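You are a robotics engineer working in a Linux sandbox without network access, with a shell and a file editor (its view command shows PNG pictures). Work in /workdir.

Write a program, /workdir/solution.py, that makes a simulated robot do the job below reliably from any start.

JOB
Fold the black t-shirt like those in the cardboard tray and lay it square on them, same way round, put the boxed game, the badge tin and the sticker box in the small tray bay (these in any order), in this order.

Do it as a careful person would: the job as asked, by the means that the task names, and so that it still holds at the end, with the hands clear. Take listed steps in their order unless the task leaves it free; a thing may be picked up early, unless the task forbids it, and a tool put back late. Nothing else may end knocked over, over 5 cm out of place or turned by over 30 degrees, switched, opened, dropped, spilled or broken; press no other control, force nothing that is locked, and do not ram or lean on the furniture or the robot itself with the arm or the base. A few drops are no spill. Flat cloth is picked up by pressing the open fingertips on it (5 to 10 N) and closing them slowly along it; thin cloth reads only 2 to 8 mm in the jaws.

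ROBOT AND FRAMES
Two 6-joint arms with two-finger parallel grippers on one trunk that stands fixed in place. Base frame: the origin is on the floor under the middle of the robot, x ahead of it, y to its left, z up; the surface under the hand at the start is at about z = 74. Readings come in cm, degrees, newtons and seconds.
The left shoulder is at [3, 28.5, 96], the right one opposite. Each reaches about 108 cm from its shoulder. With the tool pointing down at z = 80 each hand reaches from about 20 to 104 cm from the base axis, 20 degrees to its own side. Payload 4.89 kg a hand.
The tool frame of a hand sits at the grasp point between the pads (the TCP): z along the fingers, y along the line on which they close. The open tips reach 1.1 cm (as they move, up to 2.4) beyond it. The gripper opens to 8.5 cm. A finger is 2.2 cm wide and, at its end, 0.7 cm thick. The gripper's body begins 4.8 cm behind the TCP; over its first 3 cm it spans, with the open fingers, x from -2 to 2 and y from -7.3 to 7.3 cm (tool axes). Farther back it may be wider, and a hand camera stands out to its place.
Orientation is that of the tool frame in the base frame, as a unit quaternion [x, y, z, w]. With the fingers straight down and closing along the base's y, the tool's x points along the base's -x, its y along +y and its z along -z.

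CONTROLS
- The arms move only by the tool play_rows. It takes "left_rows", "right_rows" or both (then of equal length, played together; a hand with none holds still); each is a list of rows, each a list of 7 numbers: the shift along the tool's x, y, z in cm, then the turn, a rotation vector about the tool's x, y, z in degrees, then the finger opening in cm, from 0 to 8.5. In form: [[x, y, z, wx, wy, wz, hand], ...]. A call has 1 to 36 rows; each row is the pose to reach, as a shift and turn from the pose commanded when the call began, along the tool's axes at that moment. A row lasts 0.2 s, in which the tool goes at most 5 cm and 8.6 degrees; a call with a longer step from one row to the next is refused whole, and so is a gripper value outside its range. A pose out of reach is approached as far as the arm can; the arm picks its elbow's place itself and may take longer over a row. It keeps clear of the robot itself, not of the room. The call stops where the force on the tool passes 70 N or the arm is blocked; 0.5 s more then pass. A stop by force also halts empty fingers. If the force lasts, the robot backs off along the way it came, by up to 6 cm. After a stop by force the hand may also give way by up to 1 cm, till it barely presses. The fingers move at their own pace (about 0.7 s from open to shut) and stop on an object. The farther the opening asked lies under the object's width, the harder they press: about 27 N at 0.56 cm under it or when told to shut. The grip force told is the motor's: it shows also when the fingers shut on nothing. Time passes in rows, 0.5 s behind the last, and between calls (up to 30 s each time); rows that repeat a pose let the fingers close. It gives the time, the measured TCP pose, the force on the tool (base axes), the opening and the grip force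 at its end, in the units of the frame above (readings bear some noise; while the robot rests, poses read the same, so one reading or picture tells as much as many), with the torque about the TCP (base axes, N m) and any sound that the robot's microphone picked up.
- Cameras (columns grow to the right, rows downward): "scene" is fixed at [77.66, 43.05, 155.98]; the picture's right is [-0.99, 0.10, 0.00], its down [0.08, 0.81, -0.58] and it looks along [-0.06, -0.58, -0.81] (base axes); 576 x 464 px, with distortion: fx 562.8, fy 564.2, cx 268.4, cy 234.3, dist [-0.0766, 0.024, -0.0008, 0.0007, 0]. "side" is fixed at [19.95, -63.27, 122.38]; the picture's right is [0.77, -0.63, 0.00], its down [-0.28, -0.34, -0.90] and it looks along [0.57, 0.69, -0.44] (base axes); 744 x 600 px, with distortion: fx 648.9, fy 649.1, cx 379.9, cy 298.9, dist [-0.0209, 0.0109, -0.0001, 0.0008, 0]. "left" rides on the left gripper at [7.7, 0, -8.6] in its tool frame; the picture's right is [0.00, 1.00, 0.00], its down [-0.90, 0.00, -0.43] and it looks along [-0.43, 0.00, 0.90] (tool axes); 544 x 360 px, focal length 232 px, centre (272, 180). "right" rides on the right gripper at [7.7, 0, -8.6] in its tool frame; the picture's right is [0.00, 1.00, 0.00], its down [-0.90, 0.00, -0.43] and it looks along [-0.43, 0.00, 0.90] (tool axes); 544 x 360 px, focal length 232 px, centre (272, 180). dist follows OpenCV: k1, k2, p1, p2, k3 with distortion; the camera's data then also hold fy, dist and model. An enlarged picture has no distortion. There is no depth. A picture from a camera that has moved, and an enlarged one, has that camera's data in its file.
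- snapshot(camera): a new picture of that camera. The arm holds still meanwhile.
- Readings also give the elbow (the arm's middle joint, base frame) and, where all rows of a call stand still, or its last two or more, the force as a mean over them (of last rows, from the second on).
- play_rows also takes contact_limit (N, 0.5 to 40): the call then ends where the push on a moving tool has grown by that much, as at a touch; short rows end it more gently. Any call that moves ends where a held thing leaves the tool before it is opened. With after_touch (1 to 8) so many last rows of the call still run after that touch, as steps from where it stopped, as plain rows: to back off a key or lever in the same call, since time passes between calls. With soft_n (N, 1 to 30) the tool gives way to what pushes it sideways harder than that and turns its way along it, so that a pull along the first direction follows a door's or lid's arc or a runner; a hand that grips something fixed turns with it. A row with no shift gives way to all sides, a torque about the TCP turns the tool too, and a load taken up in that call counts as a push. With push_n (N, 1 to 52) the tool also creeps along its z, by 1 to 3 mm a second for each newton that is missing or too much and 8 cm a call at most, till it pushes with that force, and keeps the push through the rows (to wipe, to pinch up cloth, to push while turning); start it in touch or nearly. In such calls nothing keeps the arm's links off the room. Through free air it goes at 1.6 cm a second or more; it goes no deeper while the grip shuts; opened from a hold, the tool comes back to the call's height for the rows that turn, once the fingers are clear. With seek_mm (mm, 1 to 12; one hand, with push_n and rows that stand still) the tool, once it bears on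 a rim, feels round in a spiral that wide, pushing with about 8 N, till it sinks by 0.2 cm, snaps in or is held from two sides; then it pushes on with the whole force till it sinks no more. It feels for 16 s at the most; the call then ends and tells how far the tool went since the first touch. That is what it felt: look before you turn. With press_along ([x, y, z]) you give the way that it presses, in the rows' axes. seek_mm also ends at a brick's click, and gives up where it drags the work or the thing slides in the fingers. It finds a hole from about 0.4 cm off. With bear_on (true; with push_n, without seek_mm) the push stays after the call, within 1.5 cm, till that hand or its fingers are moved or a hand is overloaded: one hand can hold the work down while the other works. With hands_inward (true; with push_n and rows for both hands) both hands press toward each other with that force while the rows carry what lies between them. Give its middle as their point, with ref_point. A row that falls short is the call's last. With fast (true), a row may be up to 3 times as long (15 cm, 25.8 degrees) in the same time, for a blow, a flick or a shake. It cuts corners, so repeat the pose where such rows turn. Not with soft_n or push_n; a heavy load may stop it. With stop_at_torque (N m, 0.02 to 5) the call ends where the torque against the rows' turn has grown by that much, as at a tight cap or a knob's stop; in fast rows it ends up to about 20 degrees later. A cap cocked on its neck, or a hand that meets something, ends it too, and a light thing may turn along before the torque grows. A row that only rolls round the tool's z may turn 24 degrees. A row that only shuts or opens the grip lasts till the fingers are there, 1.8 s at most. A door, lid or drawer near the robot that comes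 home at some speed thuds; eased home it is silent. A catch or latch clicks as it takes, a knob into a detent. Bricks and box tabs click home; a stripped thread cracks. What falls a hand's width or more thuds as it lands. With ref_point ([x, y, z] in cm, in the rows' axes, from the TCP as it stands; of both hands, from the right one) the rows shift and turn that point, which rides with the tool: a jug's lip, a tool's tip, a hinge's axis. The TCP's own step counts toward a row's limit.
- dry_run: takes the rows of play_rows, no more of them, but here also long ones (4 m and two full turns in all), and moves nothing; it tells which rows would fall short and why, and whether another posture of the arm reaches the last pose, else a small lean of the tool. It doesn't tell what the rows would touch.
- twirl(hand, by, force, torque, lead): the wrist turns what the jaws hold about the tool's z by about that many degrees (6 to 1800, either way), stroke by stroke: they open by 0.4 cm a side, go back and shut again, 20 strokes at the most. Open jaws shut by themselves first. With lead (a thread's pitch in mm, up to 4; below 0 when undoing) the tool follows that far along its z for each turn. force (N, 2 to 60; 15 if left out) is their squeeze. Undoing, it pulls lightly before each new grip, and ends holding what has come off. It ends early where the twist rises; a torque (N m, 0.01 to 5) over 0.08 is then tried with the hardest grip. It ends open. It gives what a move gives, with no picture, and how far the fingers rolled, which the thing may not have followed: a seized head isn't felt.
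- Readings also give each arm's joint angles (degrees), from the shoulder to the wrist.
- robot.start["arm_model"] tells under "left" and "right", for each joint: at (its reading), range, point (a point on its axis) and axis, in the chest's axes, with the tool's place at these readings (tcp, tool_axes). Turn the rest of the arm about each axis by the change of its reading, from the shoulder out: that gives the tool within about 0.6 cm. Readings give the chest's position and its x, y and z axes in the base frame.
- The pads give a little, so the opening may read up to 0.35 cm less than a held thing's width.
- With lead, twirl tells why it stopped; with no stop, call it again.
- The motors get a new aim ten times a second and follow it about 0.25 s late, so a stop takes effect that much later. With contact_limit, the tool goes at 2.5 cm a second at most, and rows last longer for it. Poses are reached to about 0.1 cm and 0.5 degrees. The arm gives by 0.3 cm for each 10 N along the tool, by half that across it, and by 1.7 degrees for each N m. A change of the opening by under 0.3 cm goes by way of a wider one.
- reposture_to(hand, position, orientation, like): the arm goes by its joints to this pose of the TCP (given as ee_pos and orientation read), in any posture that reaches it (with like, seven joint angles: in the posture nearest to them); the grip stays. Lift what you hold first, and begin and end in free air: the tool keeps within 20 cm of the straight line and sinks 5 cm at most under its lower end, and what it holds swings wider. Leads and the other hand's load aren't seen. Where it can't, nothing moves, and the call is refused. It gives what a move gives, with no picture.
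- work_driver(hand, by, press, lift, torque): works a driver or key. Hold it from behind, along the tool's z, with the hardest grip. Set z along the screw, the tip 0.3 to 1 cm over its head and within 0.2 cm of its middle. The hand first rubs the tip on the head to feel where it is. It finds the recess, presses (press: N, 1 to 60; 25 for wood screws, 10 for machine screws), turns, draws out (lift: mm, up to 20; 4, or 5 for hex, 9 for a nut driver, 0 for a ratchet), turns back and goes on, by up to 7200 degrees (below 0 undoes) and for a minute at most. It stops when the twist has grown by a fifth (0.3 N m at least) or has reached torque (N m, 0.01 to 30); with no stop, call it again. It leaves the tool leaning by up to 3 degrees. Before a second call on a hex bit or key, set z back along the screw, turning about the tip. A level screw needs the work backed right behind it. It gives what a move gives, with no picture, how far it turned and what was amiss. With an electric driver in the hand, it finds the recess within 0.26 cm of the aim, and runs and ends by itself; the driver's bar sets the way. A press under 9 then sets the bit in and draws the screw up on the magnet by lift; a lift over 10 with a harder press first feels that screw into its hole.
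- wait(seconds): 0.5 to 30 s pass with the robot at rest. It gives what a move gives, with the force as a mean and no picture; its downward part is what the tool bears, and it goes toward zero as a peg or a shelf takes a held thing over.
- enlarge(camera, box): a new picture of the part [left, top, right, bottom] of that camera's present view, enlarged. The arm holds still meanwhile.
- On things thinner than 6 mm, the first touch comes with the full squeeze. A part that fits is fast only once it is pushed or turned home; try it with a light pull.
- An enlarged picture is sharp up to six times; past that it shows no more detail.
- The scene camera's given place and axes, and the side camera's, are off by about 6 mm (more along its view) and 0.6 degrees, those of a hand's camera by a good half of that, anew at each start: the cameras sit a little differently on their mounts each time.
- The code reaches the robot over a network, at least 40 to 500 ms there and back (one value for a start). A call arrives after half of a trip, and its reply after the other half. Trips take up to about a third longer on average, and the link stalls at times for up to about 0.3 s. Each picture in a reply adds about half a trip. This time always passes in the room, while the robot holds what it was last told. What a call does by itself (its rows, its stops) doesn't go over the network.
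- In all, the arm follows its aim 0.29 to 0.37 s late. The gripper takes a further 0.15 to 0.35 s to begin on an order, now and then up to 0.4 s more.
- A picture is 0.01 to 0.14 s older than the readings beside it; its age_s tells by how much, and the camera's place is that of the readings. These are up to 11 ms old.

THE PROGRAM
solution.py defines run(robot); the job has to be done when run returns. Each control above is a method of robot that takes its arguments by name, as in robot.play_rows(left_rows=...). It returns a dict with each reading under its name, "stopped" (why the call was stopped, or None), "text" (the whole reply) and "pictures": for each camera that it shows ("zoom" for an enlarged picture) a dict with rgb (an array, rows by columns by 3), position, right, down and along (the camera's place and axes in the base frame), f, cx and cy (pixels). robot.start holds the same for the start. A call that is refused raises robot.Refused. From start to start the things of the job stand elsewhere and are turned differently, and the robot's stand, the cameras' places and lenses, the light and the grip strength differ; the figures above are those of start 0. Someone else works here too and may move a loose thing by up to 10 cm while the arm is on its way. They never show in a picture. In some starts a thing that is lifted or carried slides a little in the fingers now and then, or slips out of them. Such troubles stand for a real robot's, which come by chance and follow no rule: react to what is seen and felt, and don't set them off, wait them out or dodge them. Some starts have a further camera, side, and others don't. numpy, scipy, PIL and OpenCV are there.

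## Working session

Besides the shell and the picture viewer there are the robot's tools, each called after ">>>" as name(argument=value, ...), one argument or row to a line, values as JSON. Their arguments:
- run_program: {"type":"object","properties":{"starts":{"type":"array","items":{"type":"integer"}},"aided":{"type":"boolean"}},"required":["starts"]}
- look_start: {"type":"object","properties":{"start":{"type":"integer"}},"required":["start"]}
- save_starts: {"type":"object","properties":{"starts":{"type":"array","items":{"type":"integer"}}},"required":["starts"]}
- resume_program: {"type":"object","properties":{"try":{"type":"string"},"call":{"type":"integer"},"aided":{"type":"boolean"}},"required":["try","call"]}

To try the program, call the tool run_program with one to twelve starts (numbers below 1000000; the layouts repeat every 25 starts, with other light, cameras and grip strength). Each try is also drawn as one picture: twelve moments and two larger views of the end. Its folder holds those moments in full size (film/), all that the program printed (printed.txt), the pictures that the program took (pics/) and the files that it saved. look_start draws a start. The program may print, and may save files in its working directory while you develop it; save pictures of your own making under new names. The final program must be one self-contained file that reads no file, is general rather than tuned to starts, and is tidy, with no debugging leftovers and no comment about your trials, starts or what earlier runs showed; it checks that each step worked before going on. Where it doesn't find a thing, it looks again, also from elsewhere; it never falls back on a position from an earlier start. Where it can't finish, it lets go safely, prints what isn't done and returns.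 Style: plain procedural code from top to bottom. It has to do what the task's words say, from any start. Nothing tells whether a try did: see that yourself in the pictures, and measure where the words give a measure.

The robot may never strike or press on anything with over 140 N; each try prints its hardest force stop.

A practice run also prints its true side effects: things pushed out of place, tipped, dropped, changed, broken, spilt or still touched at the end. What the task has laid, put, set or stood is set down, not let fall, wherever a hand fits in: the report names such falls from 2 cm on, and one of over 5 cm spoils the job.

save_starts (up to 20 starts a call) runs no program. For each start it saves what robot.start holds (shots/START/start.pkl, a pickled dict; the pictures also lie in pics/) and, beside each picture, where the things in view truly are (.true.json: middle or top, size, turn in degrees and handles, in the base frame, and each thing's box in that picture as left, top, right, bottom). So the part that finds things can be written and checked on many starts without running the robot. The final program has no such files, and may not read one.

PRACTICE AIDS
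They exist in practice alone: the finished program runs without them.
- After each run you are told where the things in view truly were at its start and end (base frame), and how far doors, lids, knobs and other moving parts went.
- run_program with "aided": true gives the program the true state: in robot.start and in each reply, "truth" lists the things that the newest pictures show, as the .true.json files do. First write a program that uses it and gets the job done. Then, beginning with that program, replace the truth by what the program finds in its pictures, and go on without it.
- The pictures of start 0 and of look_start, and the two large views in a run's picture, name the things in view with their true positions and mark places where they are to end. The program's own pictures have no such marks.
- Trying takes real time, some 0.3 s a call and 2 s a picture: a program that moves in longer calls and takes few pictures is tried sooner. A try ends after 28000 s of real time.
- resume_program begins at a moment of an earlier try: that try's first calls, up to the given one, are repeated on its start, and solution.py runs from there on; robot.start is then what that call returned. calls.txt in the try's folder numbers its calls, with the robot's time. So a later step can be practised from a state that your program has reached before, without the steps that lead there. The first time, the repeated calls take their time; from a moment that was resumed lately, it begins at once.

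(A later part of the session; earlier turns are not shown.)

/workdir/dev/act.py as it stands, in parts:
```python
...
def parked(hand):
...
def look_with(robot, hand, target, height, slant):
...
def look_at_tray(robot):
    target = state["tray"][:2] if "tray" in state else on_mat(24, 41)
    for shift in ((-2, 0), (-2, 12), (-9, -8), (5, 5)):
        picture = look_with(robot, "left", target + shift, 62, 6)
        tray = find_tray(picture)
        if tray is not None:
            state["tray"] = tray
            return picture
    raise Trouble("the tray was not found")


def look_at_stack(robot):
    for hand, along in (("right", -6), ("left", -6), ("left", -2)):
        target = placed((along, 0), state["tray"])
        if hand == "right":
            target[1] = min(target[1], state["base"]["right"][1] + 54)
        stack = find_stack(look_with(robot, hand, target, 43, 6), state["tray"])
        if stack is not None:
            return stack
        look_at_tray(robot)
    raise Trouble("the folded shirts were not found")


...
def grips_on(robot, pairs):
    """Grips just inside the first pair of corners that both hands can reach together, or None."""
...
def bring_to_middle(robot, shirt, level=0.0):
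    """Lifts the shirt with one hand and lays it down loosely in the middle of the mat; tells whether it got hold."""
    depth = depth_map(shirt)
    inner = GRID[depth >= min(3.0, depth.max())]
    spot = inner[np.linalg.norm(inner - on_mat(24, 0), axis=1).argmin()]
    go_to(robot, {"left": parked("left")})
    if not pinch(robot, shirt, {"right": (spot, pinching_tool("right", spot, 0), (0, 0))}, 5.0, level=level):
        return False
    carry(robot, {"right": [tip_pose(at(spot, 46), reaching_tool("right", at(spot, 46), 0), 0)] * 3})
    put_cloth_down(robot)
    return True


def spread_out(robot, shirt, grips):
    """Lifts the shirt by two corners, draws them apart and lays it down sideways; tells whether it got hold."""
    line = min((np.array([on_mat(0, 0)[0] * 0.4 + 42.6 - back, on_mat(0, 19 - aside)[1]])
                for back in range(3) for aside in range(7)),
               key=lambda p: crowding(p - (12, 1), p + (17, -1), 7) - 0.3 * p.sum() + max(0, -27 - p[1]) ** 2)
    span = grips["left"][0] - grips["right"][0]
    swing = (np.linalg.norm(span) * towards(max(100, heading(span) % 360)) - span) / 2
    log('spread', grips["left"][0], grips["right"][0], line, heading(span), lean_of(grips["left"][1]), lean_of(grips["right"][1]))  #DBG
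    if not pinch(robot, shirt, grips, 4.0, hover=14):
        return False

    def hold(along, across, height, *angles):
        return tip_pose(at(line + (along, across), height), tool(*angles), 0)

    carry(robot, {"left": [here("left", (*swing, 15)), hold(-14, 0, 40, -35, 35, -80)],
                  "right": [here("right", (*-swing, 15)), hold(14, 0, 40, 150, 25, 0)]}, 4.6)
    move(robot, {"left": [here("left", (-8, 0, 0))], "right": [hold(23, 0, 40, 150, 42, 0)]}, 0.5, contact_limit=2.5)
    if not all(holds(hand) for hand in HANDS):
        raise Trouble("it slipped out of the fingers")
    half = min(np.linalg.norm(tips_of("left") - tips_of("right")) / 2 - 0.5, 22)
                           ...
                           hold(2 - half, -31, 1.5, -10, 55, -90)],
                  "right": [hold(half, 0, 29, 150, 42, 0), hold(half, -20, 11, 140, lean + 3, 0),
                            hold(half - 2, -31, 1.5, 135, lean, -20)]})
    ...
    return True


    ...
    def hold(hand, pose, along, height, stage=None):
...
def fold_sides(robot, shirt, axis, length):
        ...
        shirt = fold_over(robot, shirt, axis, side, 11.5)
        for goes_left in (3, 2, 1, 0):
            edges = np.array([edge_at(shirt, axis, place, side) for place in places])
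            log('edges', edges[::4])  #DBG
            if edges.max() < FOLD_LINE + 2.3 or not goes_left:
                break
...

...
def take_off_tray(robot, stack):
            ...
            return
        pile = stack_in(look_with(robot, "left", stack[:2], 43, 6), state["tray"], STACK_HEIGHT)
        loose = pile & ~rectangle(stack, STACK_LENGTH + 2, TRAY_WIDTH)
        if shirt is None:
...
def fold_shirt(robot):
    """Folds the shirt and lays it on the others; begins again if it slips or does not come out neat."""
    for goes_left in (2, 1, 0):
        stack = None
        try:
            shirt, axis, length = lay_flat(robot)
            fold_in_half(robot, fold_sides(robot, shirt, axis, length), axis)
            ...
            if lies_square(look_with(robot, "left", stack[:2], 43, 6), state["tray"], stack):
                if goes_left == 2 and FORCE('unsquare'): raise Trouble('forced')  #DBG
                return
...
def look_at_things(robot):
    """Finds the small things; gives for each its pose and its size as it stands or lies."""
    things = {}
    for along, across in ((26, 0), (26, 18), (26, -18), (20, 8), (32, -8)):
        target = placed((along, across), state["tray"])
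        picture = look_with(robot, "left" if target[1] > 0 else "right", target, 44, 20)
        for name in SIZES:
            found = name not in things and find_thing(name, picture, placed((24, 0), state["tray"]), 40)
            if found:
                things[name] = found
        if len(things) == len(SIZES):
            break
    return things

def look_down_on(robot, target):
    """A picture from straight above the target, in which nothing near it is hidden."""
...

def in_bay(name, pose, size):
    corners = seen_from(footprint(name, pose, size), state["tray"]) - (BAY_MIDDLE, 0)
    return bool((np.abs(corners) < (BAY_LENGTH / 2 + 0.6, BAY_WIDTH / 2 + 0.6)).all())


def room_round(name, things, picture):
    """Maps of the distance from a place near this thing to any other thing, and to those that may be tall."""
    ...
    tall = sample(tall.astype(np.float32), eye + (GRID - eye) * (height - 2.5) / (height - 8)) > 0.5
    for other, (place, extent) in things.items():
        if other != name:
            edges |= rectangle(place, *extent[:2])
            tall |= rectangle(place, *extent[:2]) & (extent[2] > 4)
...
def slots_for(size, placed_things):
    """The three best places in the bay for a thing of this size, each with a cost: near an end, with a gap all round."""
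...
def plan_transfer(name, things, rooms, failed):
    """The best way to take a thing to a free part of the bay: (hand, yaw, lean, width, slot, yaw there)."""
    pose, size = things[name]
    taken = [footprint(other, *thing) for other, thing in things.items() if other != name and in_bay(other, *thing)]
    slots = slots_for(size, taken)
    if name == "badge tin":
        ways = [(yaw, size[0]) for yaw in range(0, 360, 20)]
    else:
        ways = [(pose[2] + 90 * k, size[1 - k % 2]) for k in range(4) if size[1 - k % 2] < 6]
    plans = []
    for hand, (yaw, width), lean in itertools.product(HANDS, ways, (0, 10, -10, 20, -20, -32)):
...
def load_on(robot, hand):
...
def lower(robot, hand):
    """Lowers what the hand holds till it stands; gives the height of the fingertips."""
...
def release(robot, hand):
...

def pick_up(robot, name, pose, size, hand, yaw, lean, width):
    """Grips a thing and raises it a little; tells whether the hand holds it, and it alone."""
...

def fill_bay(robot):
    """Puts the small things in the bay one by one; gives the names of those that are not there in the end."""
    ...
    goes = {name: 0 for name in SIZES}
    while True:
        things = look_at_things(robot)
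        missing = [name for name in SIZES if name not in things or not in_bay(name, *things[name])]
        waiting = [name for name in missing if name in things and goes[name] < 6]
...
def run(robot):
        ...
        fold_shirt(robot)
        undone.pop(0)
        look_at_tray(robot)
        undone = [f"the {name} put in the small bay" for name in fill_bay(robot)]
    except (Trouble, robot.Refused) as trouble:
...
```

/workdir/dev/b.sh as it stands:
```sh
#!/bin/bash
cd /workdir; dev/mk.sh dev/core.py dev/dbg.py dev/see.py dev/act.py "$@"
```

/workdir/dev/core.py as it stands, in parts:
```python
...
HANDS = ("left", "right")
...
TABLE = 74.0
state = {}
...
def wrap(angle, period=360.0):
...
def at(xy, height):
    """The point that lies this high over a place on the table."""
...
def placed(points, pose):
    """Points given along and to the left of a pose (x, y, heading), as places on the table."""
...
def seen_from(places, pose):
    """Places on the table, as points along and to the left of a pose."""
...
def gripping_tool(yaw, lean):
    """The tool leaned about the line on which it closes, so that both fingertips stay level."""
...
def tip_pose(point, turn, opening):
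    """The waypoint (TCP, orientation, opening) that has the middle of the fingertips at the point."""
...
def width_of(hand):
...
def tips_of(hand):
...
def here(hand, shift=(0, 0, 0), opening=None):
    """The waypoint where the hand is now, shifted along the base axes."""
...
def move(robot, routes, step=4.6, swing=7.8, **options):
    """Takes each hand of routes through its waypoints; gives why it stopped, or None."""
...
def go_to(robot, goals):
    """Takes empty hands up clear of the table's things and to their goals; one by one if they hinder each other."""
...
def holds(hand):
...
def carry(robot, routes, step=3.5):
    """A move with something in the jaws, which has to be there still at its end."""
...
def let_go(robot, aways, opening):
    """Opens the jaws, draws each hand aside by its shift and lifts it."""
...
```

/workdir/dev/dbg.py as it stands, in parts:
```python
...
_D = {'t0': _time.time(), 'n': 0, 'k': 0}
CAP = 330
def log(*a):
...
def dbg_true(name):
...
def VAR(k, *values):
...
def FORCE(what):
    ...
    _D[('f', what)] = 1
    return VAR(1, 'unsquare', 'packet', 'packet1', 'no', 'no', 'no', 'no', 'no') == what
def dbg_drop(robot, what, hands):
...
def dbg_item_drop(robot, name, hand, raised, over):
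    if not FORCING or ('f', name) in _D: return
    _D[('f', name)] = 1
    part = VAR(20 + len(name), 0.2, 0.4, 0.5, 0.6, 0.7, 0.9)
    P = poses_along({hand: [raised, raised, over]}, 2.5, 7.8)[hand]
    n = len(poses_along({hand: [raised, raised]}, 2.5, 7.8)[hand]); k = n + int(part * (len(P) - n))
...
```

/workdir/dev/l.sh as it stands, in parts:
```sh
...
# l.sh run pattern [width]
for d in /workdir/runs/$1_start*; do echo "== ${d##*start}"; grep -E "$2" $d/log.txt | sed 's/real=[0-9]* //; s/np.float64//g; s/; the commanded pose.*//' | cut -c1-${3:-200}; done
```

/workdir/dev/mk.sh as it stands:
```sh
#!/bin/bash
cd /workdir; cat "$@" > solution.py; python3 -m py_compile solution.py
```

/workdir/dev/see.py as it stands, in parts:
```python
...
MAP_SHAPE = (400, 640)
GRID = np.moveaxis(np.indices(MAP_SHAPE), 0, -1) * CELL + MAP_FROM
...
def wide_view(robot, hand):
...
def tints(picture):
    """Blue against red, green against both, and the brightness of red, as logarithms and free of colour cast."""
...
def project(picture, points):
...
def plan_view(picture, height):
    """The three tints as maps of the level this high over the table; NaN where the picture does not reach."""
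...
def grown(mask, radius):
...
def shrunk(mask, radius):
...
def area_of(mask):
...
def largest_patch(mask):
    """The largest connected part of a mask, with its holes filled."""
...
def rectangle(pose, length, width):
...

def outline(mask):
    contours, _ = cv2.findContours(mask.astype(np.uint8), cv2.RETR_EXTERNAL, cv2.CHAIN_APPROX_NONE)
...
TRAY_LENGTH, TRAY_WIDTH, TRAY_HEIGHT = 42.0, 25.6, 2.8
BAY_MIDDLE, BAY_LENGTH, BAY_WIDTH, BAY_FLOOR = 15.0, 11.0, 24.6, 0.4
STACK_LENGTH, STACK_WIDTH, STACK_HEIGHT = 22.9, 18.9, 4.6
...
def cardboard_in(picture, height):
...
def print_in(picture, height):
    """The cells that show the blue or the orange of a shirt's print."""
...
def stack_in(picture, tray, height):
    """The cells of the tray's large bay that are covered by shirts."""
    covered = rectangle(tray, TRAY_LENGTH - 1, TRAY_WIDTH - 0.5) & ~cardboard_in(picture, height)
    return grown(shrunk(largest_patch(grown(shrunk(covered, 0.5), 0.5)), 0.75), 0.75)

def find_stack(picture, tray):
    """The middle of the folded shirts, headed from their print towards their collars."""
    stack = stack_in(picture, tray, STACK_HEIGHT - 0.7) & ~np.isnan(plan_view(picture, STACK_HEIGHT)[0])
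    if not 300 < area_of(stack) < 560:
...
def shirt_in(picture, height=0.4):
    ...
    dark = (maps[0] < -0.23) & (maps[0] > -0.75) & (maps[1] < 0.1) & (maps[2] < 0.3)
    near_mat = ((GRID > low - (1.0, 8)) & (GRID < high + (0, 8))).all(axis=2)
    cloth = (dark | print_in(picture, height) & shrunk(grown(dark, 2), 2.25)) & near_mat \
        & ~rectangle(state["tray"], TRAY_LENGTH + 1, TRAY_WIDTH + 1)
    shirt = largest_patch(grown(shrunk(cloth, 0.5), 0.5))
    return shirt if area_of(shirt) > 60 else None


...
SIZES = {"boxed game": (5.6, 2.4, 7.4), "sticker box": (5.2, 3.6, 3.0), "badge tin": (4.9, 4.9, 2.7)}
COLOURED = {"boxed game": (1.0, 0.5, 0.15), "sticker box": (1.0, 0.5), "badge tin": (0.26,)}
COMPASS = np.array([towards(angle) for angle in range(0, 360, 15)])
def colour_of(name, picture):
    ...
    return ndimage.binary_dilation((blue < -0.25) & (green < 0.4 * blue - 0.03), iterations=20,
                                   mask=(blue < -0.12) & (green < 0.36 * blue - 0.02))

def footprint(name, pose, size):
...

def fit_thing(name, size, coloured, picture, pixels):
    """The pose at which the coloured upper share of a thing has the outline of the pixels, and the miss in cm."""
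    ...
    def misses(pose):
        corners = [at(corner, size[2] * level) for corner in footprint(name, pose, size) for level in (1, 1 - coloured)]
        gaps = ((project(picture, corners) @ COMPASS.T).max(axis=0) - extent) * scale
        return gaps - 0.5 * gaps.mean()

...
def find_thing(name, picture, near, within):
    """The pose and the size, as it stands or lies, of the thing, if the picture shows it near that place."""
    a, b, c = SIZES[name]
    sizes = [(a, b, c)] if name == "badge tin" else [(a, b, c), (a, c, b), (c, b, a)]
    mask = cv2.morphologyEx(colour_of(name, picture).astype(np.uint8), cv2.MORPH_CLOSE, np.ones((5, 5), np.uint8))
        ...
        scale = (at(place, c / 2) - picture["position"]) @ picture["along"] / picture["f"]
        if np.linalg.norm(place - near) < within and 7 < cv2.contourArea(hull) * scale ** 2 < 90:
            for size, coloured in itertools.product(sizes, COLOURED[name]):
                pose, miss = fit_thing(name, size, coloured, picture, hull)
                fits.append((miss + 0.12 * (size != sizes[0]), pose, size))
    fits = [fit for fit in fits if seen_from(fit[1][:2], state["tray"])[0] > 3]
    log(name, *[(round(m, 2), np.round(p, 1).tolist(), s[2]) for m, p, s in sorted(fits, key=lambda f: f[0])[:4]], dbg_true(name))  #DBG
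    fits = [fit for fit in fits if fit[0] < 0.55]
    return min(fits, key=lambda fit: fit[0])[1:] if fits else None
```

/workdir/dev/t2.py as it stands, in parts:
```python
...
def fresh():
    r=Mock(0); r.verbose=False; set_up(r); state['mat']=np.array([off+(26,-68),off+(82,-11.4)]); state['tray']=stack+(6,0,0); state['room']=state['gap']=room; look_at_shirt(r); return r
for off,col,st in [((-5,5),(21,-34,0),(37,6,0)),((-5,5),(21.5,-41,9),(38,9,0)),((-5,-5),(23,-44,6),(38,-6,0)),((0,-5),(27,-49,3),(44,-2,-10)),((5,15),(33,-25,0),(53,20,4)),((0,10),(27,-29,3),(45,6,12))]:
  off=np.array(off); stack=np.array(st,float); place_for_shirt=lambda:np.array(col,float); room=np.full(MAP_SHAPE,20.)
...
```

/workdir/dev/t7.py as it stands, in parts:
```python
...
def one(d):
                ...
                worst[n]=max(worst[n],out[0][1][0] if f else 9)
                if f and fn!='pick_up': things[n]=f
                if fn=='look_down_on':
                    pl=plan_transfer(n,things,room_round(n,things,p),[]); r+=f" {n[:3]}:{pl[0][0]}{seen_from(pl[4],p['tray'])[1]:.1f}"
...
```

```bash
cd /workdir && python - <<'E'
import re
def sub(f, a, b):
    s=open(f).read(); assert s.count(a)==1,(f,a,s.count(a)); open(f,'w').write(s.replace(a,b))
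S,A='dev/see.py','dev/act.py'
sub(S,'''    near_mat = ((GRID > low - (1.0, 8)) & (GRID < high + (0, 8))).all(axis=2)
    cloth = (dark | print_in(picture, height) & shrunk(grown(dark, 2), 2.25)) & near_mat \\
        & ~rectangle(state["tray"], TRAY_LENGTH + 1, TRAY_WIDTH + 1)
    shirt = largest_patch(grown(shrunk(cloth, 0.5), 0.5))
    return shirt if area_of(shirt) > 60 else None
''','''    cloth = (dark | print_in(picture, height) & shrunk(grown(dark, 2), 2.25)) & between(low - 1, high + (0, 8)) \\
        & ~rectangle(state["tray"], TRAY_LENGTH + 1, TRAY_WIDTH + 1)
    shirt = largest_patch(grown(shrunk(cloth, 0.5), 0.5))
    return shirt if area_of(shirt & between(low + 2, high - 2)) > 60 else None
''')
sub(S,'''def outline(mask):''','''def between(low, high):
    return ((GRID > low) & (GRID < high)).all(axis=2)


def outline(mask):''')
sub(A,'''    inside = ((GRID > low + 1) & (GRID < high - 1)).all(axis=2) \\
        & ~rectangle(state["tray"], TRAY_LENGTH + 2, TRAY_WIDTH + 2)
''','''    inside = between(low + 1, high - 1) & ~rectangle(state["tray"], TRAY_LENGTH + 2, TRAY_WIDTH + 2)
''')
sub(S,'''    covered = rectangle(tray, TRAY_LENGTH - 1, TRAY_WIDTH - 0.5) & ~cardboard_in(picture, height)
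''','''    covered = rectangle(tray, TRAY_LENGTH - 1, TRAY_WIDTH - 0.5) & ~cardboard_in(picture, height) \\
        & ~np.isnan(plan_view(picture, height)[0])
''')
sub(S,'''STACK_HEIGHT - 0.7) & ~np.isnan(plan_view(picture, STACK_HEIGHT)[0])''','''STACK_HEIGHT - 0.7)''')
sub(A,'''    for hand, along in (("right", -6), ("left", -6), ("left", -2)):
        target''','''    for hand, along in (("right", -6), ("left", -6), ("left", -2)):
        look_at_tray(robot)
        target''')
sub(A,'''            return stack
        look_at_tray(robot)
''','''            return stack
''')
sub(A,'''            state["tray"] = tray
            return picture
''','''            state["tray"] = tray
            return
''')
sub(A,'''GRID[depth >= min(3.0, depth.max())]''','''GRID[depth >= min(4.5, depth.max())]''')
sub(A,'''    carry(robot, {"right": [tip_pose(at(spot, 46), reaching_tool''','''    if move(robot, {"right": [here("right", (0, 0, 0.8))]}) \\
            or move(robot, {"right": [here("right", (0, 0, 4))]}, 0.5, contact_limit=4):
        let_go(robot, {"right": (0, 0)}, 5.0)
        return False
    carry(robot, {"right": [tip_pose(at(spot, 46), reaching_tool''')
sub(A,'''        pile = stack_in(look_with(robot, "left", stack[:2], 43, 6), state["tray"], STACK_HEIGHT)
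''','''        pile = stack_in(look_with(robot, "left", state["tray"][:2], 62, 6), state["tray"], STACK_HEIGHT)
''')
sub(A,'''    for goes_left in (2, 1, 0):
        stack = None
        try:
''','''    for goes_left in (3, 2, 1, 0):
        stack = None
        try:
''')
sub(A,"if goes_left == 2 and FORCE","if goes_left == 3 and FORCE")
# small things
sub(S,'''def fit_thing(name, size, coloured, picture, pixels):''','''def coloured_part(name, pose, size, share):
    """Points round the upper share of a thing, or round the lid of a tin that stands on its edge."""
    if size == TIN_ON_EDGE:
        return [at(placed((x, y), pose), size[2] / 2 + z) for x, z in COMPASS * size[2] / 2 for y in (-0.35, 0.35)]
    return [at(corner, size[2] * level) for corner in footprint(name, pose, size) for level in (1, 1 - share)]


def fit_thing(name, size, coloured, picture, pixels):''')
sub(S,'''        corners = [at(corner, size[2] * level) for corner in footprint(name, pose, size) for level in (1, 1 - coloured)]
        gaps = ((project(picture, corners) @ COMPASS.T).max(axis=0) - extent) * scale
''','''        gaps = ((project(picture, coloured_part(name, pose, size, coloured)) @ COMPASS.T).max(axis=0) - extent) * scale
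''')
sub(S,'''COLOURED = {''','''TIN_ON_EDGE = (4.9, 2.7, 4.9)
COLOURED = {''')
sub(S,'''sizes = [(a, b, c)] if name''','''sizes = [(a, b, c), TIN_ON_EDGE] if name''')
sub(S,'''and 7 < cv2.contourArea''','''and 4 < cv2.contourArea''')
sub(A,'''    for other, (place, extent) in things.items():
        if other != name:
''','''    edges |= cardboard_in(picture, TRAY_HEIGHT) & rectangle(state["tray"], TRAY_LENGTH + 2, TRAY_WIDTH + 2)
    for other, (place, extent) in things.items():
        if other != name:
''')
sub(A,'''def in_bay(name, pose, size):
    corners = seen_from(footprint(name, pose, size), state["tray"]) - (BAY_MIDDLE, 0)
    return bool((np.abs(corners) < (BAY_LENGTH / 2 + 0.6, BAY_WIDTH / 2 + 0.6)).all())
''','''def corners_in_bay(name, pose, size):
    """For each corner of a thing, whether it is within the small bay."""
    corners = seen_from(footprint(name, pose, size), state["tray"]) - (BAY_MIDDLE, 0)
    return (np.abs(corners) < (BAY_LENGTH / 2 + 0.6, BAY_WIDTH / 2 + 0.6)).all(axis=1)
''')
sub(A,'''    taken = [footprint(other, *thing) for other, thing in things.items() if other != name and in_bay(other, *thing)]
    slots = slots_for(size, taken)
    if name == "badge tin":
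''','''    taken = [footprint(other, *thing) for other, thing in things.items()
             if other != name and corners_in_bay(other, *thing).any()]
    slots = slots_for(size, taken)
    if size == TIN_ON_EDGE:
        ways = [(pose[2] + turn, size[0]) for turn in (90, 270)]
    elif name == "badge tin":
''')
sub(A,'''not in_bay(name, *things[name])]''','''not corners_in_bay(name, *things[name]).all()]''')
sub(A,'''    while True:
        things = look_at_things(robot)''','''    while True:
        look_at_tray(robot)
        things = look_at_things(robot)''')
sub(A,'''        undone.pop(0)
        look_at_tray(robot)
''','''        undone.pop(0)
''')
a=open(A).read()
i,j=a.index('def pick_up('),a.index('def fill_bay(')
a=a[:i]+'''def pick_up(robot, hand, spot, turn, height, width, opening):
    """Grips a thing and raises it a little; tells whether the hand holds it, and it alone."""
    move(robot, {hand: [tip_pose(at(spot, height) - turn.apply([0, 0, 9.5 - height]), turn, opening)] * 2}, 3.0)
    empty = load_on(robot, hand)
    if move(robot, {hand: [(*tip_pose(at(spot, height), turn, width)[:2], opening)]}, 0.5, contact_limit=4):
        move(robot, {hand: [here(hand, (0, 0, 0.8))]})
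    if tips_of(hand)[2] < TABLE + height + TRAY_HEIGHT:
        move(robot, {hand: [here(hand, opening=width + 0.6), here(hand, opening=0), here(hand, opening=0)]})
        if abs(width_of(hand) - width) < 0.7:
            move(robot, {hand: [here(hand, (0, 0, 1.5))]}, 1.0)
            load = load_on(robot, hand) - empty
            log('load', load, empty)  #DBG
            if load < 2.4 and holds(hand):
                return True
            lower(robot, hand)
    let_go(robot, {hand: (0, 0)}, opening)
    return False


def passes_tall_thing(name, things, slot):
    """Whether the way from a thing to the slot leads close by another thing that stands higher than the tray's rim."""
    way = np.linspace(things[name][0][:2], slot, 30)
    return any(size[2] > 4 and (np.abs(seen_from(way, pose)) < np.array(size[:2]) / 2 + 4.2).all(axis=1).any()
               for other, (pose, size) in things.items() if other != name)


def put_in_bay(robot, name, things, failed):
    """One go at taking a thing to the bay; it gives up early if the thing is not where it was seen."""
    picture = look_down_on(robot, things[name][0][:2])
    found = find_thing(name, picture, things[name][0][:2], 4)
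    if not found:
        return
    pose, size = things[name] = found
    hand, yaw, lean, width, slot, there = plan_transfer(name, things, room_round(name, things, picture), failed)
    hover = tip_pose(at(pose, max(10, size[2] + 4)), gripping_tool(yaw, lean), 8.5)
    go_to(robot, {other: hover if other == hand else parked(other) for other in HANDS})
    found = find_thing(name, wide_view(robot, hand), pose[:2], 14)
    if not found or np.linalg.norm(found[0][:2] - pose[:2]) > 2.5:
        return
    spot = (found[0][:2] + pose[:2]) / 2 if failed else found[0][:2]
    turn = gripping_tool(yaw + wrap(found[0][2] - pose[2], 90) * (name != "badge tin"), lean)
    if not pick_up(robot, hand, spot, turn, max(1.0, size[2] - 2.8), width, min(8.5, width + 2.2 + 0.5 * len(failed))):
        failed.append(yaw)
        return
    height = tips_of(hand)[2] - TABLE
    lift = 8.3 if passes_tall_thing(name, things, slot) else 3.0
    log('lift', lift)  #DBG
    raised = here(hand, (0, 0, lift))
    over, near = ((*tip_pose(at(slot, height + up), gripping_tool(there, lean), width)[:2], 0) for up in (lift, 2.5))
    try:
        dbg_item_drop(robot, name, hand, raised, over)  #DBG
        carry(robot, {hand: [raised, raised, over, over, near]}, 2.5)
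        if lower(robot, hand) > size[2] + BAY_FLOOR:
            carry(robot, {hand: [over, raised]}, 2.5)
            lower(robot, hand)
    except Trouble:
        if holds(hand):
            lower(robot, hand)
    release(robot, hand)


'''+a[j:]
open(A,'w').write(a)
sub(A,'''    slots = slots_for(size, taken)
''','''    slots = [(cost + passes_tall_thing(name, things, slot), slot) for cost, slot in slots_for(size, taken)]
''')
E
sed -n 1,40p dev/t5.py; cat > dev/t8.py <<'E'
import sys,os; sys.argv=['x']; src=open('/workdir/dev/t2.py').read(); exec(src[:src.index('for off,col,st')])
for off,st in [((-5,-5),(38,-6,0)),((-5,0),(38,2,0)),((5,15),(53,20,4))]:
  off=np.array(off); stack=np.array(st,float); room=np.full(MAP_SHAPE,20.); shirt_in=lambda *a:1
  for span in (27,30,33,36,40,44):
    r=fresh(); r.span=span; spread_out(r,None,grips_on(r,[np.array([off+(42.3,-20.7),off+(54.7,-42.3)])]))
    nm,w,d=r.hist[-2]; print(off,span,nm,w,{h[0]:np.round(v).astype(int).tolist() for h,v in d.items()})
E
dev/b.sh && python dev/t8.py
```

```text
# item detection statistics on dumped pictures
import sys,glob,pickle,numpy as np,collections
sys.path.insert(0,'/workdir/dev'); from montage import montage
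for f in ('core','see'): exec(open(f'/workdir/dev/{f}.py').read())
out=[]; log=lambda *a: out.append(a); dbg_true=lambda n:''
from multiprocessing import Pool
def one(d):
    R=[]; L=open(d+'/log.txt').read().split('\n')
    for i,l in enumerate(L):
        if l.startswith('PIC'): k,fn=l.split()[1:]
        for n in SIZES:
            if l.startswith(n) and 'TRUE' in l:
                f=f'{d}/d{int(k):02d}_{fn}.pkl'; p=pickle.load(open(f,'rb')); state.update(mat=p['mat'],tray=p['tray']); t=p['truth'][n]; c=np.array(t['centre'])
                out.clear(); r=find_thing(n,p,c[:2],14); m=out[0][1][0] if len(out[0])>2 else 9
                R.append((fn,n,m,np.linalg.norm(r[0][:2]-c[:2]) if r else 9, bool(r) and r[1]==SIZES[n],f,c))
    return R
R=sum(Pool(8).map(one,sorted(sum([glob.glob('/workdir/runs/'+p) for p in sys.argv[1:]],[]))),[])
G=collections.defaultdict(list)
for r in R: G[r[:2]].append(r)
for k,v in sorted(G.items()): print(k,len(v),'miss',np.round(np.percentile([r[2] for r in v],[50,90,100]),2),'err',np.round(np.percentile([r[3] for r in v],[50,90,100]),2),'wrong size',sum(not r[4] for r in v))
ims=[];L=[]
for r in sorted(R,key=lambda r:-r[2]-(not r[4]))[:16]:
    p=pickle.load(open(r[5],'rb')); im=np.ascontiguousarray(p['rgb'][...,::-1]); m=colour_of(r[1],p).astype(np.uint8)
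    c=project(p,r[6]); s=int(7*p['f']/((r[6]-p['position'])@p['along']))
    im=cv2.resize(cv2.getRectSubPix(im,(2*s,2*s),tuple(c)),(230,230)); m=cv2.resize(cv2.getRectSubPix(m*255,(2*s,2*s),tuple(c)),(230,230))>127
    cv2.drawContours(im,cv2.findContours(m.astype(np.uint8),cv2.RETR_LIST,cv2.CHAIN_APPROX_NONE)[0],-1,(255,0,255),1); ims.append(im); L.append(r[5].split('start')[1][:7]+f' {r[2]} {r[3]:.1f}')
cv2.imwrite('/workdir/view/out.png',montage(ims,8,None,L))
[-5 -5] 27 carry<spread_out (0.3, 'w3', 'w1', 3) {'l': [55, 77, 60], 'r': [38, 51, 163]}
[-5 -5] 30 carry<spread_out (1.4, 'w3', 'w2', 3) {'l': [55, 77, 60], 'r': [39, 51, 163]}
[-5 -5] 33 carry<spread_out (3.4, 'w3', 'w2', 3) {'l': [54, 76, 61], 'r': [39, 51, 162]}
[-5 -5] 36 carry<spread_out (6.6, 'w3', 'w1', 3) {'l': [53, 76, 62], 'r': [39, 51, 161]}
[-5 -5] 40 carry<spread_out (5.5, 'cam', 'sh', 9) {'l': [53, 75, 63], 'r': [39, 52, 160]}
[-5 -5] 44 carry<spread_out (4.1, 'cam', 'sh', 9) {'l': [52, 75, 63], 'r': [41, 52, 160]}
[-5  0] 27 carry<spread_out (1.0, 'w3', 'w1', 3) {'l': [51, 73, 59], 'r': [38, 52, 158]}
[-5  0] 30 carry<spread_out (2.0, 'w3', 'w2', 3) {'l': [51, 72, 59], 'r': [39, 52, 158]}
[-5  0] 33 carry<spread_out (3.9, 'w3', 'w1', 3) {'l': [50, 72, 60], 'r': [39, 52, 157]}
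[-5  0] 36 carry<spread_out (7.0, 'w3', 'w1', 3) {'l': [49, 71, 61], 'r': [39, 53, 157]}
[-5  0] 40 carry<spread_out (7.2, 'cam', 'sh', 10) {'l': [48, 70, 61], 'r': [39, 53, 156]}
[-5  0] 44 carry<spread_out (5.9, 'cam', 'sh', 10) {'l': [48, 70, 62], 'r': [41, 53, 155]}
[ 5 15] 27 carry<spread_out (2.9, 'w3', 'w2', 3) {'l': [42, 61, 51], 'r': [43, 62, 141]}
[ 5 15] 30 carry<spread_out (3.7, 'w3', 'w1', 3) {'l': [41, 60, 51], 'r': [44, 62, 141]}
[ 5 15] 33 carry<spread_out (5.4, 'w3', 'w1', 3) {'l': [41, 60, 52], 'r': [43, 62, 141]}
[ 5 15] 36 carry<spread_out (8.3, 'w3', 'w2', 3) {'l': [39, 59, 53], 'r': [44, 62, 141]}
[ 5 15] 40 carry<spread_out (9.1, 'w3', 'w1', 16) {'l': [38, 58, 54], 'r': [44, 63, 141]}
[ 5 15] 44 carry<spread_out (11.7, 'w3', 'w2', 16) {'l': [37, 57, 55], 'r': [46, 63, 141]}
```

```bash
cd /workdir && python - <<'E'
def sub(f, a, b):
    s=open(f).read(); assert s.count(a)==1,(f,a,s.count(a)); open(f,'w').write(s.replace(a,b))
A='dev/act.py'
sub(A,"hold(half, 0, 29, 150, 42, 0)","hold(half, 0, 29, 150, lean + 7, 0)")
sub(A,'''    spot = (found[0][:2] + pose[:2]) / 2 if failed else found[0][:2]
''','''    spot, opening = found[0][:2], min(8.5, width + 2.2 + 0.5 * len(failed))
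''')
sub(A,"width, min(8.5, width + 2.2 + 0.5 * len(failed))):","width, opening):")
E
dev/b.sh && python dev/t8.py | head -12; python dev/t5.py '014_*' '013_*' && cp view/out.png view/b.png; python dev/t5.py '023_*'
```

```text
[-5 -5] 27 carry<spread_out (6.6, 'w3', 'w1', 2) {'l': [55, 77, 60], 'r': [39, 53, 163]}
[-5 -5] 30 carry<spread_out (7.5, 'w3', 'w2', 0) {'l': [55, 77, 60], 'r': [40, 53, 163]}
[-5 -5] 33 carry<spread_out (8.0, 'w3', 'w2', 3) {'l': [54, 76, 61], 'r': [40, 52, 162]}
[-5 -5] 36 carry<spread_out (7.5, 'cam', 'sh', 9) {'l': [53, 76, 62], 'r': [39, 52, 161]}
[-5 -5] 40 carry<spread_out (5.5, 'cam', 'sh', 9) {'l': [53, 75, 63], 'r': [39, 52, 160]}
[-5 -5] 44 carry<spread_out (4.1, 'cam', 'sh', 9) {'l': [52, 75, 63], 'r': [41, 52, 160]}
[-5  0] 27 carry<spread_out (7.2, 'w3', 'w1', 2) {'l': [51, 73, 59], 'r': [38, 54, 158]}
[-5  0] 30 carry<spread_out (8.0, 'w3', 'w1', 0) {'l': [51, 72, 59], 'r': [39, 54, 158]}
[-5  0] 33 carry<spread_out (8.3, 'w3', 'w2', 16) {'l': [50, 72, 60], 'r': [39, 54, 157]}
[-5  0] 36 carry<spread_out (7.8, 'w3', 'w1', 16) {'l': [49, 71, 61], 'r': [39, 53, 157]}
[-5  0] 40 carry<spread_out (7.2, 'cam', 'sh', 10) {'l': [48, 70, 61], 'r': [39, 53, 156]}
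[-5  0] 44 carry<spread_out (5.9, 'cam', 'sh', 10) {'l': [48, 70, 62], 'r': [41, 53, 155]}
('look_down_on', 'badge tin') 11 miss [0.06 0.08 0.09] err [0.41 0.56 0.7 ] wrong size 0
('look_down_on', 'boxed game') 11 miss [0.08 0.09 0.09] err [0.33 0.57 0.63] wrong size 0
('look_down_on', 'sticker box') 11 miss [0.06 0.08 0.09] err [0.2  0.32 0.38] wrong size 0
('look_with', 'badge tin') 44 miss [0.06 0.08 0.09] err [0.38 0.63 0.9 ] wrong size 0
('look_with', 'boxed game') 44 miss [0.11 0.14 0.23] err [0.4  0.65 0.94] wrong size 0
('look_with', 'sticker box') 44 miss [0.1  0.14 0.15] err [0.4  0.69 0.92] wrong size 0
('pick_up', 'badge tin') 11 miss [0.05 0.08 0.1 ] err [0.33 0.52 0.56] wrong size 0
('pick_up', 'boxed game') 11 miss [0.13 0.16 0.18] err [0.26 0.57 0.75] wrong size 0
('pick_up', 'sticker box') 11 miss [0.07 0.11 0.11] err [0.37 0.46 0.67] wrong size 0
('look_down_on', 'badge tin') 17 miss [0.07 0.08 0.22] err [0.42 0.62 0.85] wrong size 0
('look_down_on', 'boxed game') 17 miss [0.15 3.78 9.  ] err [0.43 4.   9.  ] wrong size 9
('look_down_on', 'sticker box') 19 miss [0.1  0.22 0.22] err [0.39 0.69 0.77] wrong size 7
('look_with', 'badge tin') 69 miss [0.07 9.   9.  ] err [0.45 9.   9.  ] wrong size 10
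('look_with', 'boxed game') 61 miss [0.18 0.47 0.48] err [0.33 0.53 0.7 ] wrong size 35
('look_with', 'sticker box') 61 miss [0.12 0.22 0.27] err [0.48 0.88 0.96] wrong size 8
('pick_up', 'badge tin') 17 miss [0.06 0.08 0.35] err [0.39 0.61 1.18] wrong size 0
('pick_up', 'boxed game') 15 miss [0.18 0.42 0.42] err [0.47 1.96 2.  ] wrong size 2
('pick_up', 'sticker box') 19 miss [0.13 0.2  0.22] err [0.36 0.81 1.24] wrong size 2
```

View /workdir/view/out.png

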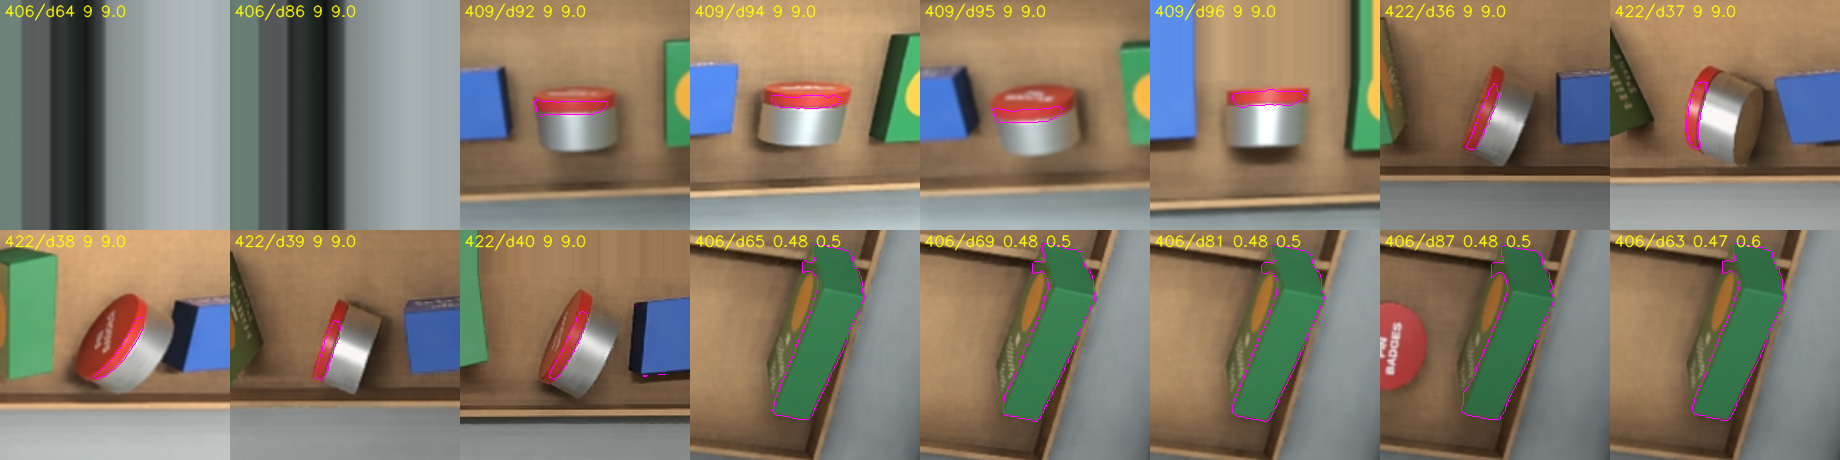

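```bash
cd /workdir && grep -B5 -E '^PIC (64|86) ' runs/023_start406/log.txt | sed 's/real=[0-9]* //' | cut -c1-330; python - <<'E'
import pickle,numpy as np,glob
for f in ('core','see'): exec(open(f'/workdir/dev/{f}.py').read())
for f in ('023_start422/d38','023_start409/d95','023_start422/d36'):
    p=pickle.load(open(glob.glob(f'runs/{f}_*')[0],'rb')); c=np.array(p['truth']['badge tin']['centre']); u=project(p,c).astype(int); T=tints(p)
    print(f,p['rgb'].shape)
    for d in range(-48,49,8):
        q=(u[1],u[0]+d) if '422' in f else (u[1]+d,u[0]); print(p['rgb'][q],np.round(T[q],2),end=' | ')
    print()
E
```

```text
PIC 63 look_with
boxed game (0.47, [88.9, 32.2, 68.0], 7.4) (0.47, [59.3, 15.3, 172.0], 5.6) (0.49, [59.4, 15.5, 171.6], 5.6) (0.56, [59.5, 15.7, 171.2], 5.6) TRUE [59.9, 15.2, 78.4] -10.0
sticker box (0.08, [73.8, 4.5, 9.6], 3.0) (0.1, [74.1, 4.5, 190.6], 3.0) (0.21, [73.6, 4.5, 9.8], 3.6) (0.24, [73.5, 4.5, 102.4], 5.2) TRUE [74.7, 4.3, 75.5] -170.0
badge tin (0.07, [77.7, 13.4, 18.6], 2.7) TRUE [78.1, 13.2, 75.3] -74.0
[go_to] t=635.3 n=10 l:[85.2, 27.8, 23.9] e0.3 F[0.1, -0.1, -0.1] w8.51 g0.1 
PIC 64 look_down_on
--
PIC 85 look_with
boxed game (0.46, [88.7, 32.2, 80.3], 7.4) (0.47, [59.3, 15.3, 171.8], 5.6) (0.49, [59.4, 15.5, -8.7], 5.6) (0.55, [59.5, 15.7, 170.7], 5.6) TRUE [59.8, 15.2, 78.4] -10.0
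sticker box (0.12, [58.9, -1.5, -4.0], 3.0) (0.14, [59.0, -1.5, 176.0], 3.0) (0.2, [58.9, -1.4, 177.6], 3.6) (0.22, [58.9, -1.5, 177.7], 3.6) TRUE [59.4, -1.6, 75.9] 176.0
badge tin (0.06, [60.2, 8.9, 22.5], 2.7) TRUE [60.7, 8.6, 75.7] 174.0
[go_to] t=809.1 n=10 l:[85.3, 27.3, 24.1] e0.7 F[-0.1, 0.1, 0.2] w8.52 g0.1 
PIC 86 look_down_on
023_start422/d38 (360, 544, 3)
[ 93 172 115] [ 0.19  0.48 -0.62] | [104 166 111] [-0.02  0.39 -0.47] | [179 138 100] [-0.59  0.02  0.02] | [142 109  81] [-0.57 -0.   -0.19] | [119  45  28] [-1.37 -0.26 -0.39] | [126  51  34] [-0.97 -0.23 -0.23] | [155  51  32] [-1.5  -0.33 -0.12] | [245  77  70] [-1.19 -0.52  0.32] | [212 213 211] [-0.03 -0.    0.19] | [186 187 185] [-0.03 -0.    0.06] | [155 155 152] [-0.04 -0.   -0.12] | [30 32 45] [ 0.36 -0.14 -1.7 ] | [ 76 110 180] [ 0.87 -0.07 -0.96] | 
023_start409/d95 (360, 544, 3)
[178 145 106] [-0.51  0.02  0.14] | [188 154 114] [-0.51  0.02  0.18] | [173 140 102] [-0.52  0.02  0.11] | [164 134  98] [-0.51  0.02  0.06] | [145  82  58] [-0.83 -0.13 -0.05] | [183 101  88] [-0.69 -0.24  0.18] | [212  73  69] [-1.07 -0.51  0.31] | [197 207 210] [ 0.04 -0.01  0.24] | [194 204 206] [ 0.05 -0.01  0.22] | [154 148 139] [-0.11 -0.01 -0.01] | [113  92  71] [-0.46  0.   -0.31] | [105  80  55] [-0.61  0.02 -0.33] | [131 141 143] [ 0.05  0.   -0.14] | 
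023_start422/d36 (360, 544, 3)
[100  77  55] [-0.59  0.02 -0.3 ] | [119  89  63] [-0.62  0.01 -0.1 ] | [135 104  73] [-0.61  0.02 -0.  ] | [134 102  72] [-0.6   0.02  0.01] | [117  89  64] [-0.59 -0.   -0.11] | [179  67  64] [-0.99 -0.44  0.28] | [239 232 231] [-0.07 -0.04  0.54] | [198 199 198] [-0.01 -0.01  0.38] | [136 137 133] [-0.03  0.    0.03] | [63 48 36] [-0.5  -0.01 -0.77] | [74 57 41] [-0.54  0.01 -0.53] | [23 20 27] [ 0.13 -0.13 -1.13] | [ 55  85 148] [ 0.92 -0.08 -0.82] | 
```

```bash
cd /workdir && python - <<'E'
def sub(f, a, b):
    s=open(f).read(); assert s.count(a)==1,(f,a,s.count(a)); open(f,'w').write(s.replace(a,b))
S,A='dev/see.py','dev/act.py'
sub(S,"mask=(blue < -0.12) & (green < 0.36 * blue - 0.02))","mask=(blue < -0.12) & (green < np.maximum(0.36 * blue - 0.02, -0.19)))")
sub(S,'''    """The pose and the size, as it stands or lies, of the thing, if the picture shows it near that place."""''','''    """If the picture shows the thing near that place: its pose, its size as it stands or lies, and the fit's miss."""''')
sub(S,'''                fits.append((miss + 0.12 * (size != sizes[0]), pose, size))
    fits = [fit for fit in fits if seen_from(fit[1][:2], state["tray"])[0] > 3]
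    log(name, *[(round(m, 2), np.round(p, 1).tolist(), s[2]) for m, p, s in sorted(fits, key=lambda f: f[0])[:4]], dbg_true(name))  #DBG
    fits = [fit for fit in fits if fit[0] < 0.55]
    return min(fits, key=lambda fit: fit[0])[1:] if fits else None
''','''                if seen_from(pose[:2], state["tray"])[0] > 3:
                    fits.append((pose, size, miss + 0.12 * (size != sizes[0])))
    log(name, *[(round(m, 2), np.round(p, 1).tolist(), s[2]) for p, s, m in sorted(fits, key=lambda f: f[2])[:4]], dbg_true(name))  #DBG
    state['fits'] = fits  #DBG
    return min((fit for fit in fits if fit[2] < 0.55), key=lambda fit: fit[2], default=None)
''')
sub(A,'''    things = {}
    for along, across in ((26, 0), (26, 18), (26, -18), (20, 8), (32, -8)):
        target = placed((along, across), state["tray"])
        picture = look_with(robot, "left" if target[1] > 0 else "right", target, 44, 20)
        for name in SIZES:
            found = name not in things and find_thing(name, picture, placed((24, 0), state["tray"]), 40)
            if found:
                things[name] = found
        if len(things) == len(SIZES):
            break
''','''    things, misses = {}, dict.fromkeys(SIZES, np.inf)
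    for along, across in ((26, 0), (26, 18), (26, -18), (20, 8), (32, -8)):
        target = placed((along, across), state["tray"])
        picture = look_with(robot, "left" if target[1] > 0 else "right", target, 44, 20)
        for name in SIZES:
            found = find_thing(name, picture, placed((24, 0), state["tray"]), 34)
            if found and found[2] < misses[name]:
                things[name], misses[name] = found[:2], found[2]
        if max(misses.values()) < 0.27:
            break
''')
sub(A,"pose, size = things[name] = found\n","pose, size = things[name] = found[:2]\n")
sub('dev/t7.py',"things[n]=f\n","things[n]=f[:2]\n")
E
cat > dev/t9.py <<'E'
# false positives
import sys,glob,pickle,numpy as np,collections
for f in ('core','see'): exec(open(f'/workdir/dev/{f}.py').read())
log=lambda *a:0; dbg_true=lambda n:''
from multiprocessing import Pool
def one(d):
    R=[]
    for l in open(d+'/log.txt').read().split('\n'):
        if l.startswith('PIC'): k,fn=l.split()[1:]
        for n in SIZES:
            if l.startswith(n) and 'TRUE' in l and fn=='look_with':
                p=pickle.load(open(f'{d}/d{int(k):02d}_{fn}.pkl','rb')); state.update(mat=p['mat'],tray=p['tray']); c=np.array(p['truth'][n]['centre'])
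                find_thing(n,p,placed((24,0),p['tray']),34); F=[f for f in state['fits'] if np.linalg.norm(f[0][:2]-c[:2])>6]
                if F:
                    f=min(F,key=lambda f:f[2]); R.append((round(f[2],2),n,d[-3:],k,np.round(f[0][:2]-p['mat'][1]).tolist(),np.round(seen_from(f[0][:2],p['tray'])).tolist(),f[1]))
    return R
R=sorted(sum(Pool(8).map(one,sorted(sum([glob.glob('/workdir/runs/'+p) for p in sys.argv[1:]],[]))),[])); seen=set()
for r in R:
    if r[0]<0.6 and r[1:3] not in seen: seen.add(r[1:3]); print(r)
E
dev/b.sh; python dev/t5.py '013_*' | grep tin; python dev/t5.py '023_*' | grep tin; python dev/t9.py '013_*' '023_*'
```

```text
('look_down_on', 'badge tin') 11 miss [0.06 0.08 0.09] err [0.41 0.56 0.7 ] wrong size 0
('look_with', 'badge tin') 44 miss [0.06 0.08 0.09] err [0.38 0.63 0.9 ] wrong size 0
('pick_up', 'badge tin') 11 miss [0.05 0.08 0.1 ] err [0.33 0.52 0.56] wrong size 0
('look_down_on', 'badge tin') 17 miss [0.07 0.08 0.18] err [0.42 0.62 0.95] wrong size 0
('look_with', 'badge tin') 69 miss [0.06 0.18 0.34] err [0.45 0.62 1.45] wrong size 10
('pick_up', 'badge tin') 17 miss [0.06 0.08 0.34] err [0.35 0.61 1.19] wrong size 0
(0.41, 'boxed game', '204', '34', [13.0, 38.0], [41.0, 20.0], (5.6, 2.4, 7.4))
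(0.55, 'badge tin', '409', '93', [13.0, 39.0], [48.0, 21.0], (4.9, 4.9, 2.7))
(0.56, 'boxed game', '202', '36', [11.0, 38.0], [46.0, 20.0], (5.6, 2.4, 7.4))
(0.57, 'badge tin', '422', '37', [13.0, 38.0], [45.0, 25.0], (4.9, 4.9, 2.7))
(0.57, 'boxed game', '423', '42', [12.0, 38.0], [45.0, 22.0], (5.6, 2.4, 7.4))
```

```bash
cd /workdir && sed -i 's/^CAP = 330/CAP = 700/' dev/dbg.py && python - <<'E'
def sub(f, a, b):
    s=open(f).read(); assert s.count(a)==1,(f,a,s.count(a)); open(f,'w').write(s.replace(a,b))
sub('dev/dbg.py',"'unsquare', 'packet', 'packet1', 'no', 'no', 'no', 'no', 'no'","'unsquare', 'packet', 'no', 'no', 'no'")
sub('dev/dbg.py',"    _D[('f', name)] = 1\n","    _D[('f', name)] = 1\n    if VAR(7, *SIZES) != name: return\n")
E
dev/b.sh; python dev/t7.py '014_*' '023_*' 2>&1 | tail -25; python dev/t2.py rec 2>&1 | grep -A2 bring | head -20
```

```text
303 box:l7.5 sti:l-8.0 bad:l2.0[0.14, 0.09, 0.09]
308[]
310 box:l-7.5 sti:l8.0 bad:l0.5[0.15, 0.13, 0.06]
312 box:l-7.5 sti:l8.0 bad:l-1.5[0.14, 0.12, 0.04]
313 box:l7.5 sti:l-8.0 bad:r-1.5[0.15, 0.14, 0.07]
314 box:l-7.5 sti:r8.0 bad:r1.0 bad:l1.0[0.1, 0.18, 0.05]
315 box:l7.5 sti:r-8.0 bad:l-1.0[0.15, 0.12, 0.07]
316 box:r-7.5 sti:l8.0 bad:l7.5[0.09, 0.1, 0.09]
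317 box:r-7.5 sti:l8.0 bad:r-0.5[0.17, 0.12, 0.04]
319 box:l7.5 sti:l-8.0 bad:r-8.0[0.12, 0.11, 0.05]
320 box:l-7.5 sti:l8.0 bad:l8.0[0.11, 0.12, 0.09]
321 box:l7.5 sti:r-8.0 bad:l0.0[0.12, 0.1, 0.06]
401[]
404[]
405 box:l-7.5 sti:l8.0 sti:r8.0 bad:r8.0 sti:l1.5[0.13, 0.16, 0.09]
406 box:r7.5 box:l7.5 sti:r-8.0 sti:r-8.0 bad:l3.5 bad:r3.5 bad:l3.5 box:l9.0[9.0, 0.14, 0.08]
408 box:r7.5 sti:r-8.0 bad:l-8.0 bad:l-8.0[0.14, 0.13, 0.07]
409 box:r7.5 box:l6.5 sti:l-8.0 sti:r-8.0 bad:l-2.5[0.21, 0.21, 0.2]
410[]
411 box:l7.5 box:l6.5 sti:l-8.0 bad:r4.5 bad:r4.5 box:l6.5 box:l6.5 bad:r4.5 bad:r4.5 box:l6.5 box:l6.5 bad:r4.5 bad:r4.5[0.42, 0.19, 0.08]
414 box:l-7.5 box:r-6.5 sti:r8.0 sti:l8.5 bad:r8.0 sti:l2.5 sti:l2.5 sti:l2.5 sti:l2.5[0.2, 0.23, 0.07]
417[]
422 box:l-7.5 sti:l8.0 bad:l-1.0[0.12, 0.1, 0.34]
423 box:l7.5 sti:r-8.0 sti:l-8.5 bad:l-8.0 bad:l-8.0 sti:l-1.0[0.16, 0.27, 0.34]
bring 29.2
[-5  5] [[60.0, -20.0], [31.0, -47.0]] [0, 15] 29.0
[-5  5] [[41.0, -21.0], [71.0, -47.0]] [0, 0] 27.4
--
bring 29.4
[-5 -5] [[60.0, -30.0], [31.0, -57.0]] None 2.0
[-5 -5] [[41.0, -31.0], [71.0, -57.0]] [0, 0] 27.4
--
bring 29.0
[ 0 -5] [[62.0, -30.0], [33.0, -57.0]] None 2.0
[ 0 -5] [[43.0, -31.0], [73.0, -57.0]] [0, 0] 27.4
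--
bring 29.4
[ 5 15] [[64.0, -10.0], [35.0, -37.0]] [0, 3] 28.8
[ 5 15] [[45.0, -11.0], [75.0, -37.0]] [0, 0] 27.2
--
bring 29.6
[ 0 10] [[62.0, -15.0], [33.0, -42.0]] [0, 9] 29.0
[ 0 10] [[43.0, -16.0], [73.0, -42.0]] [0, 0] 27.4
--
```

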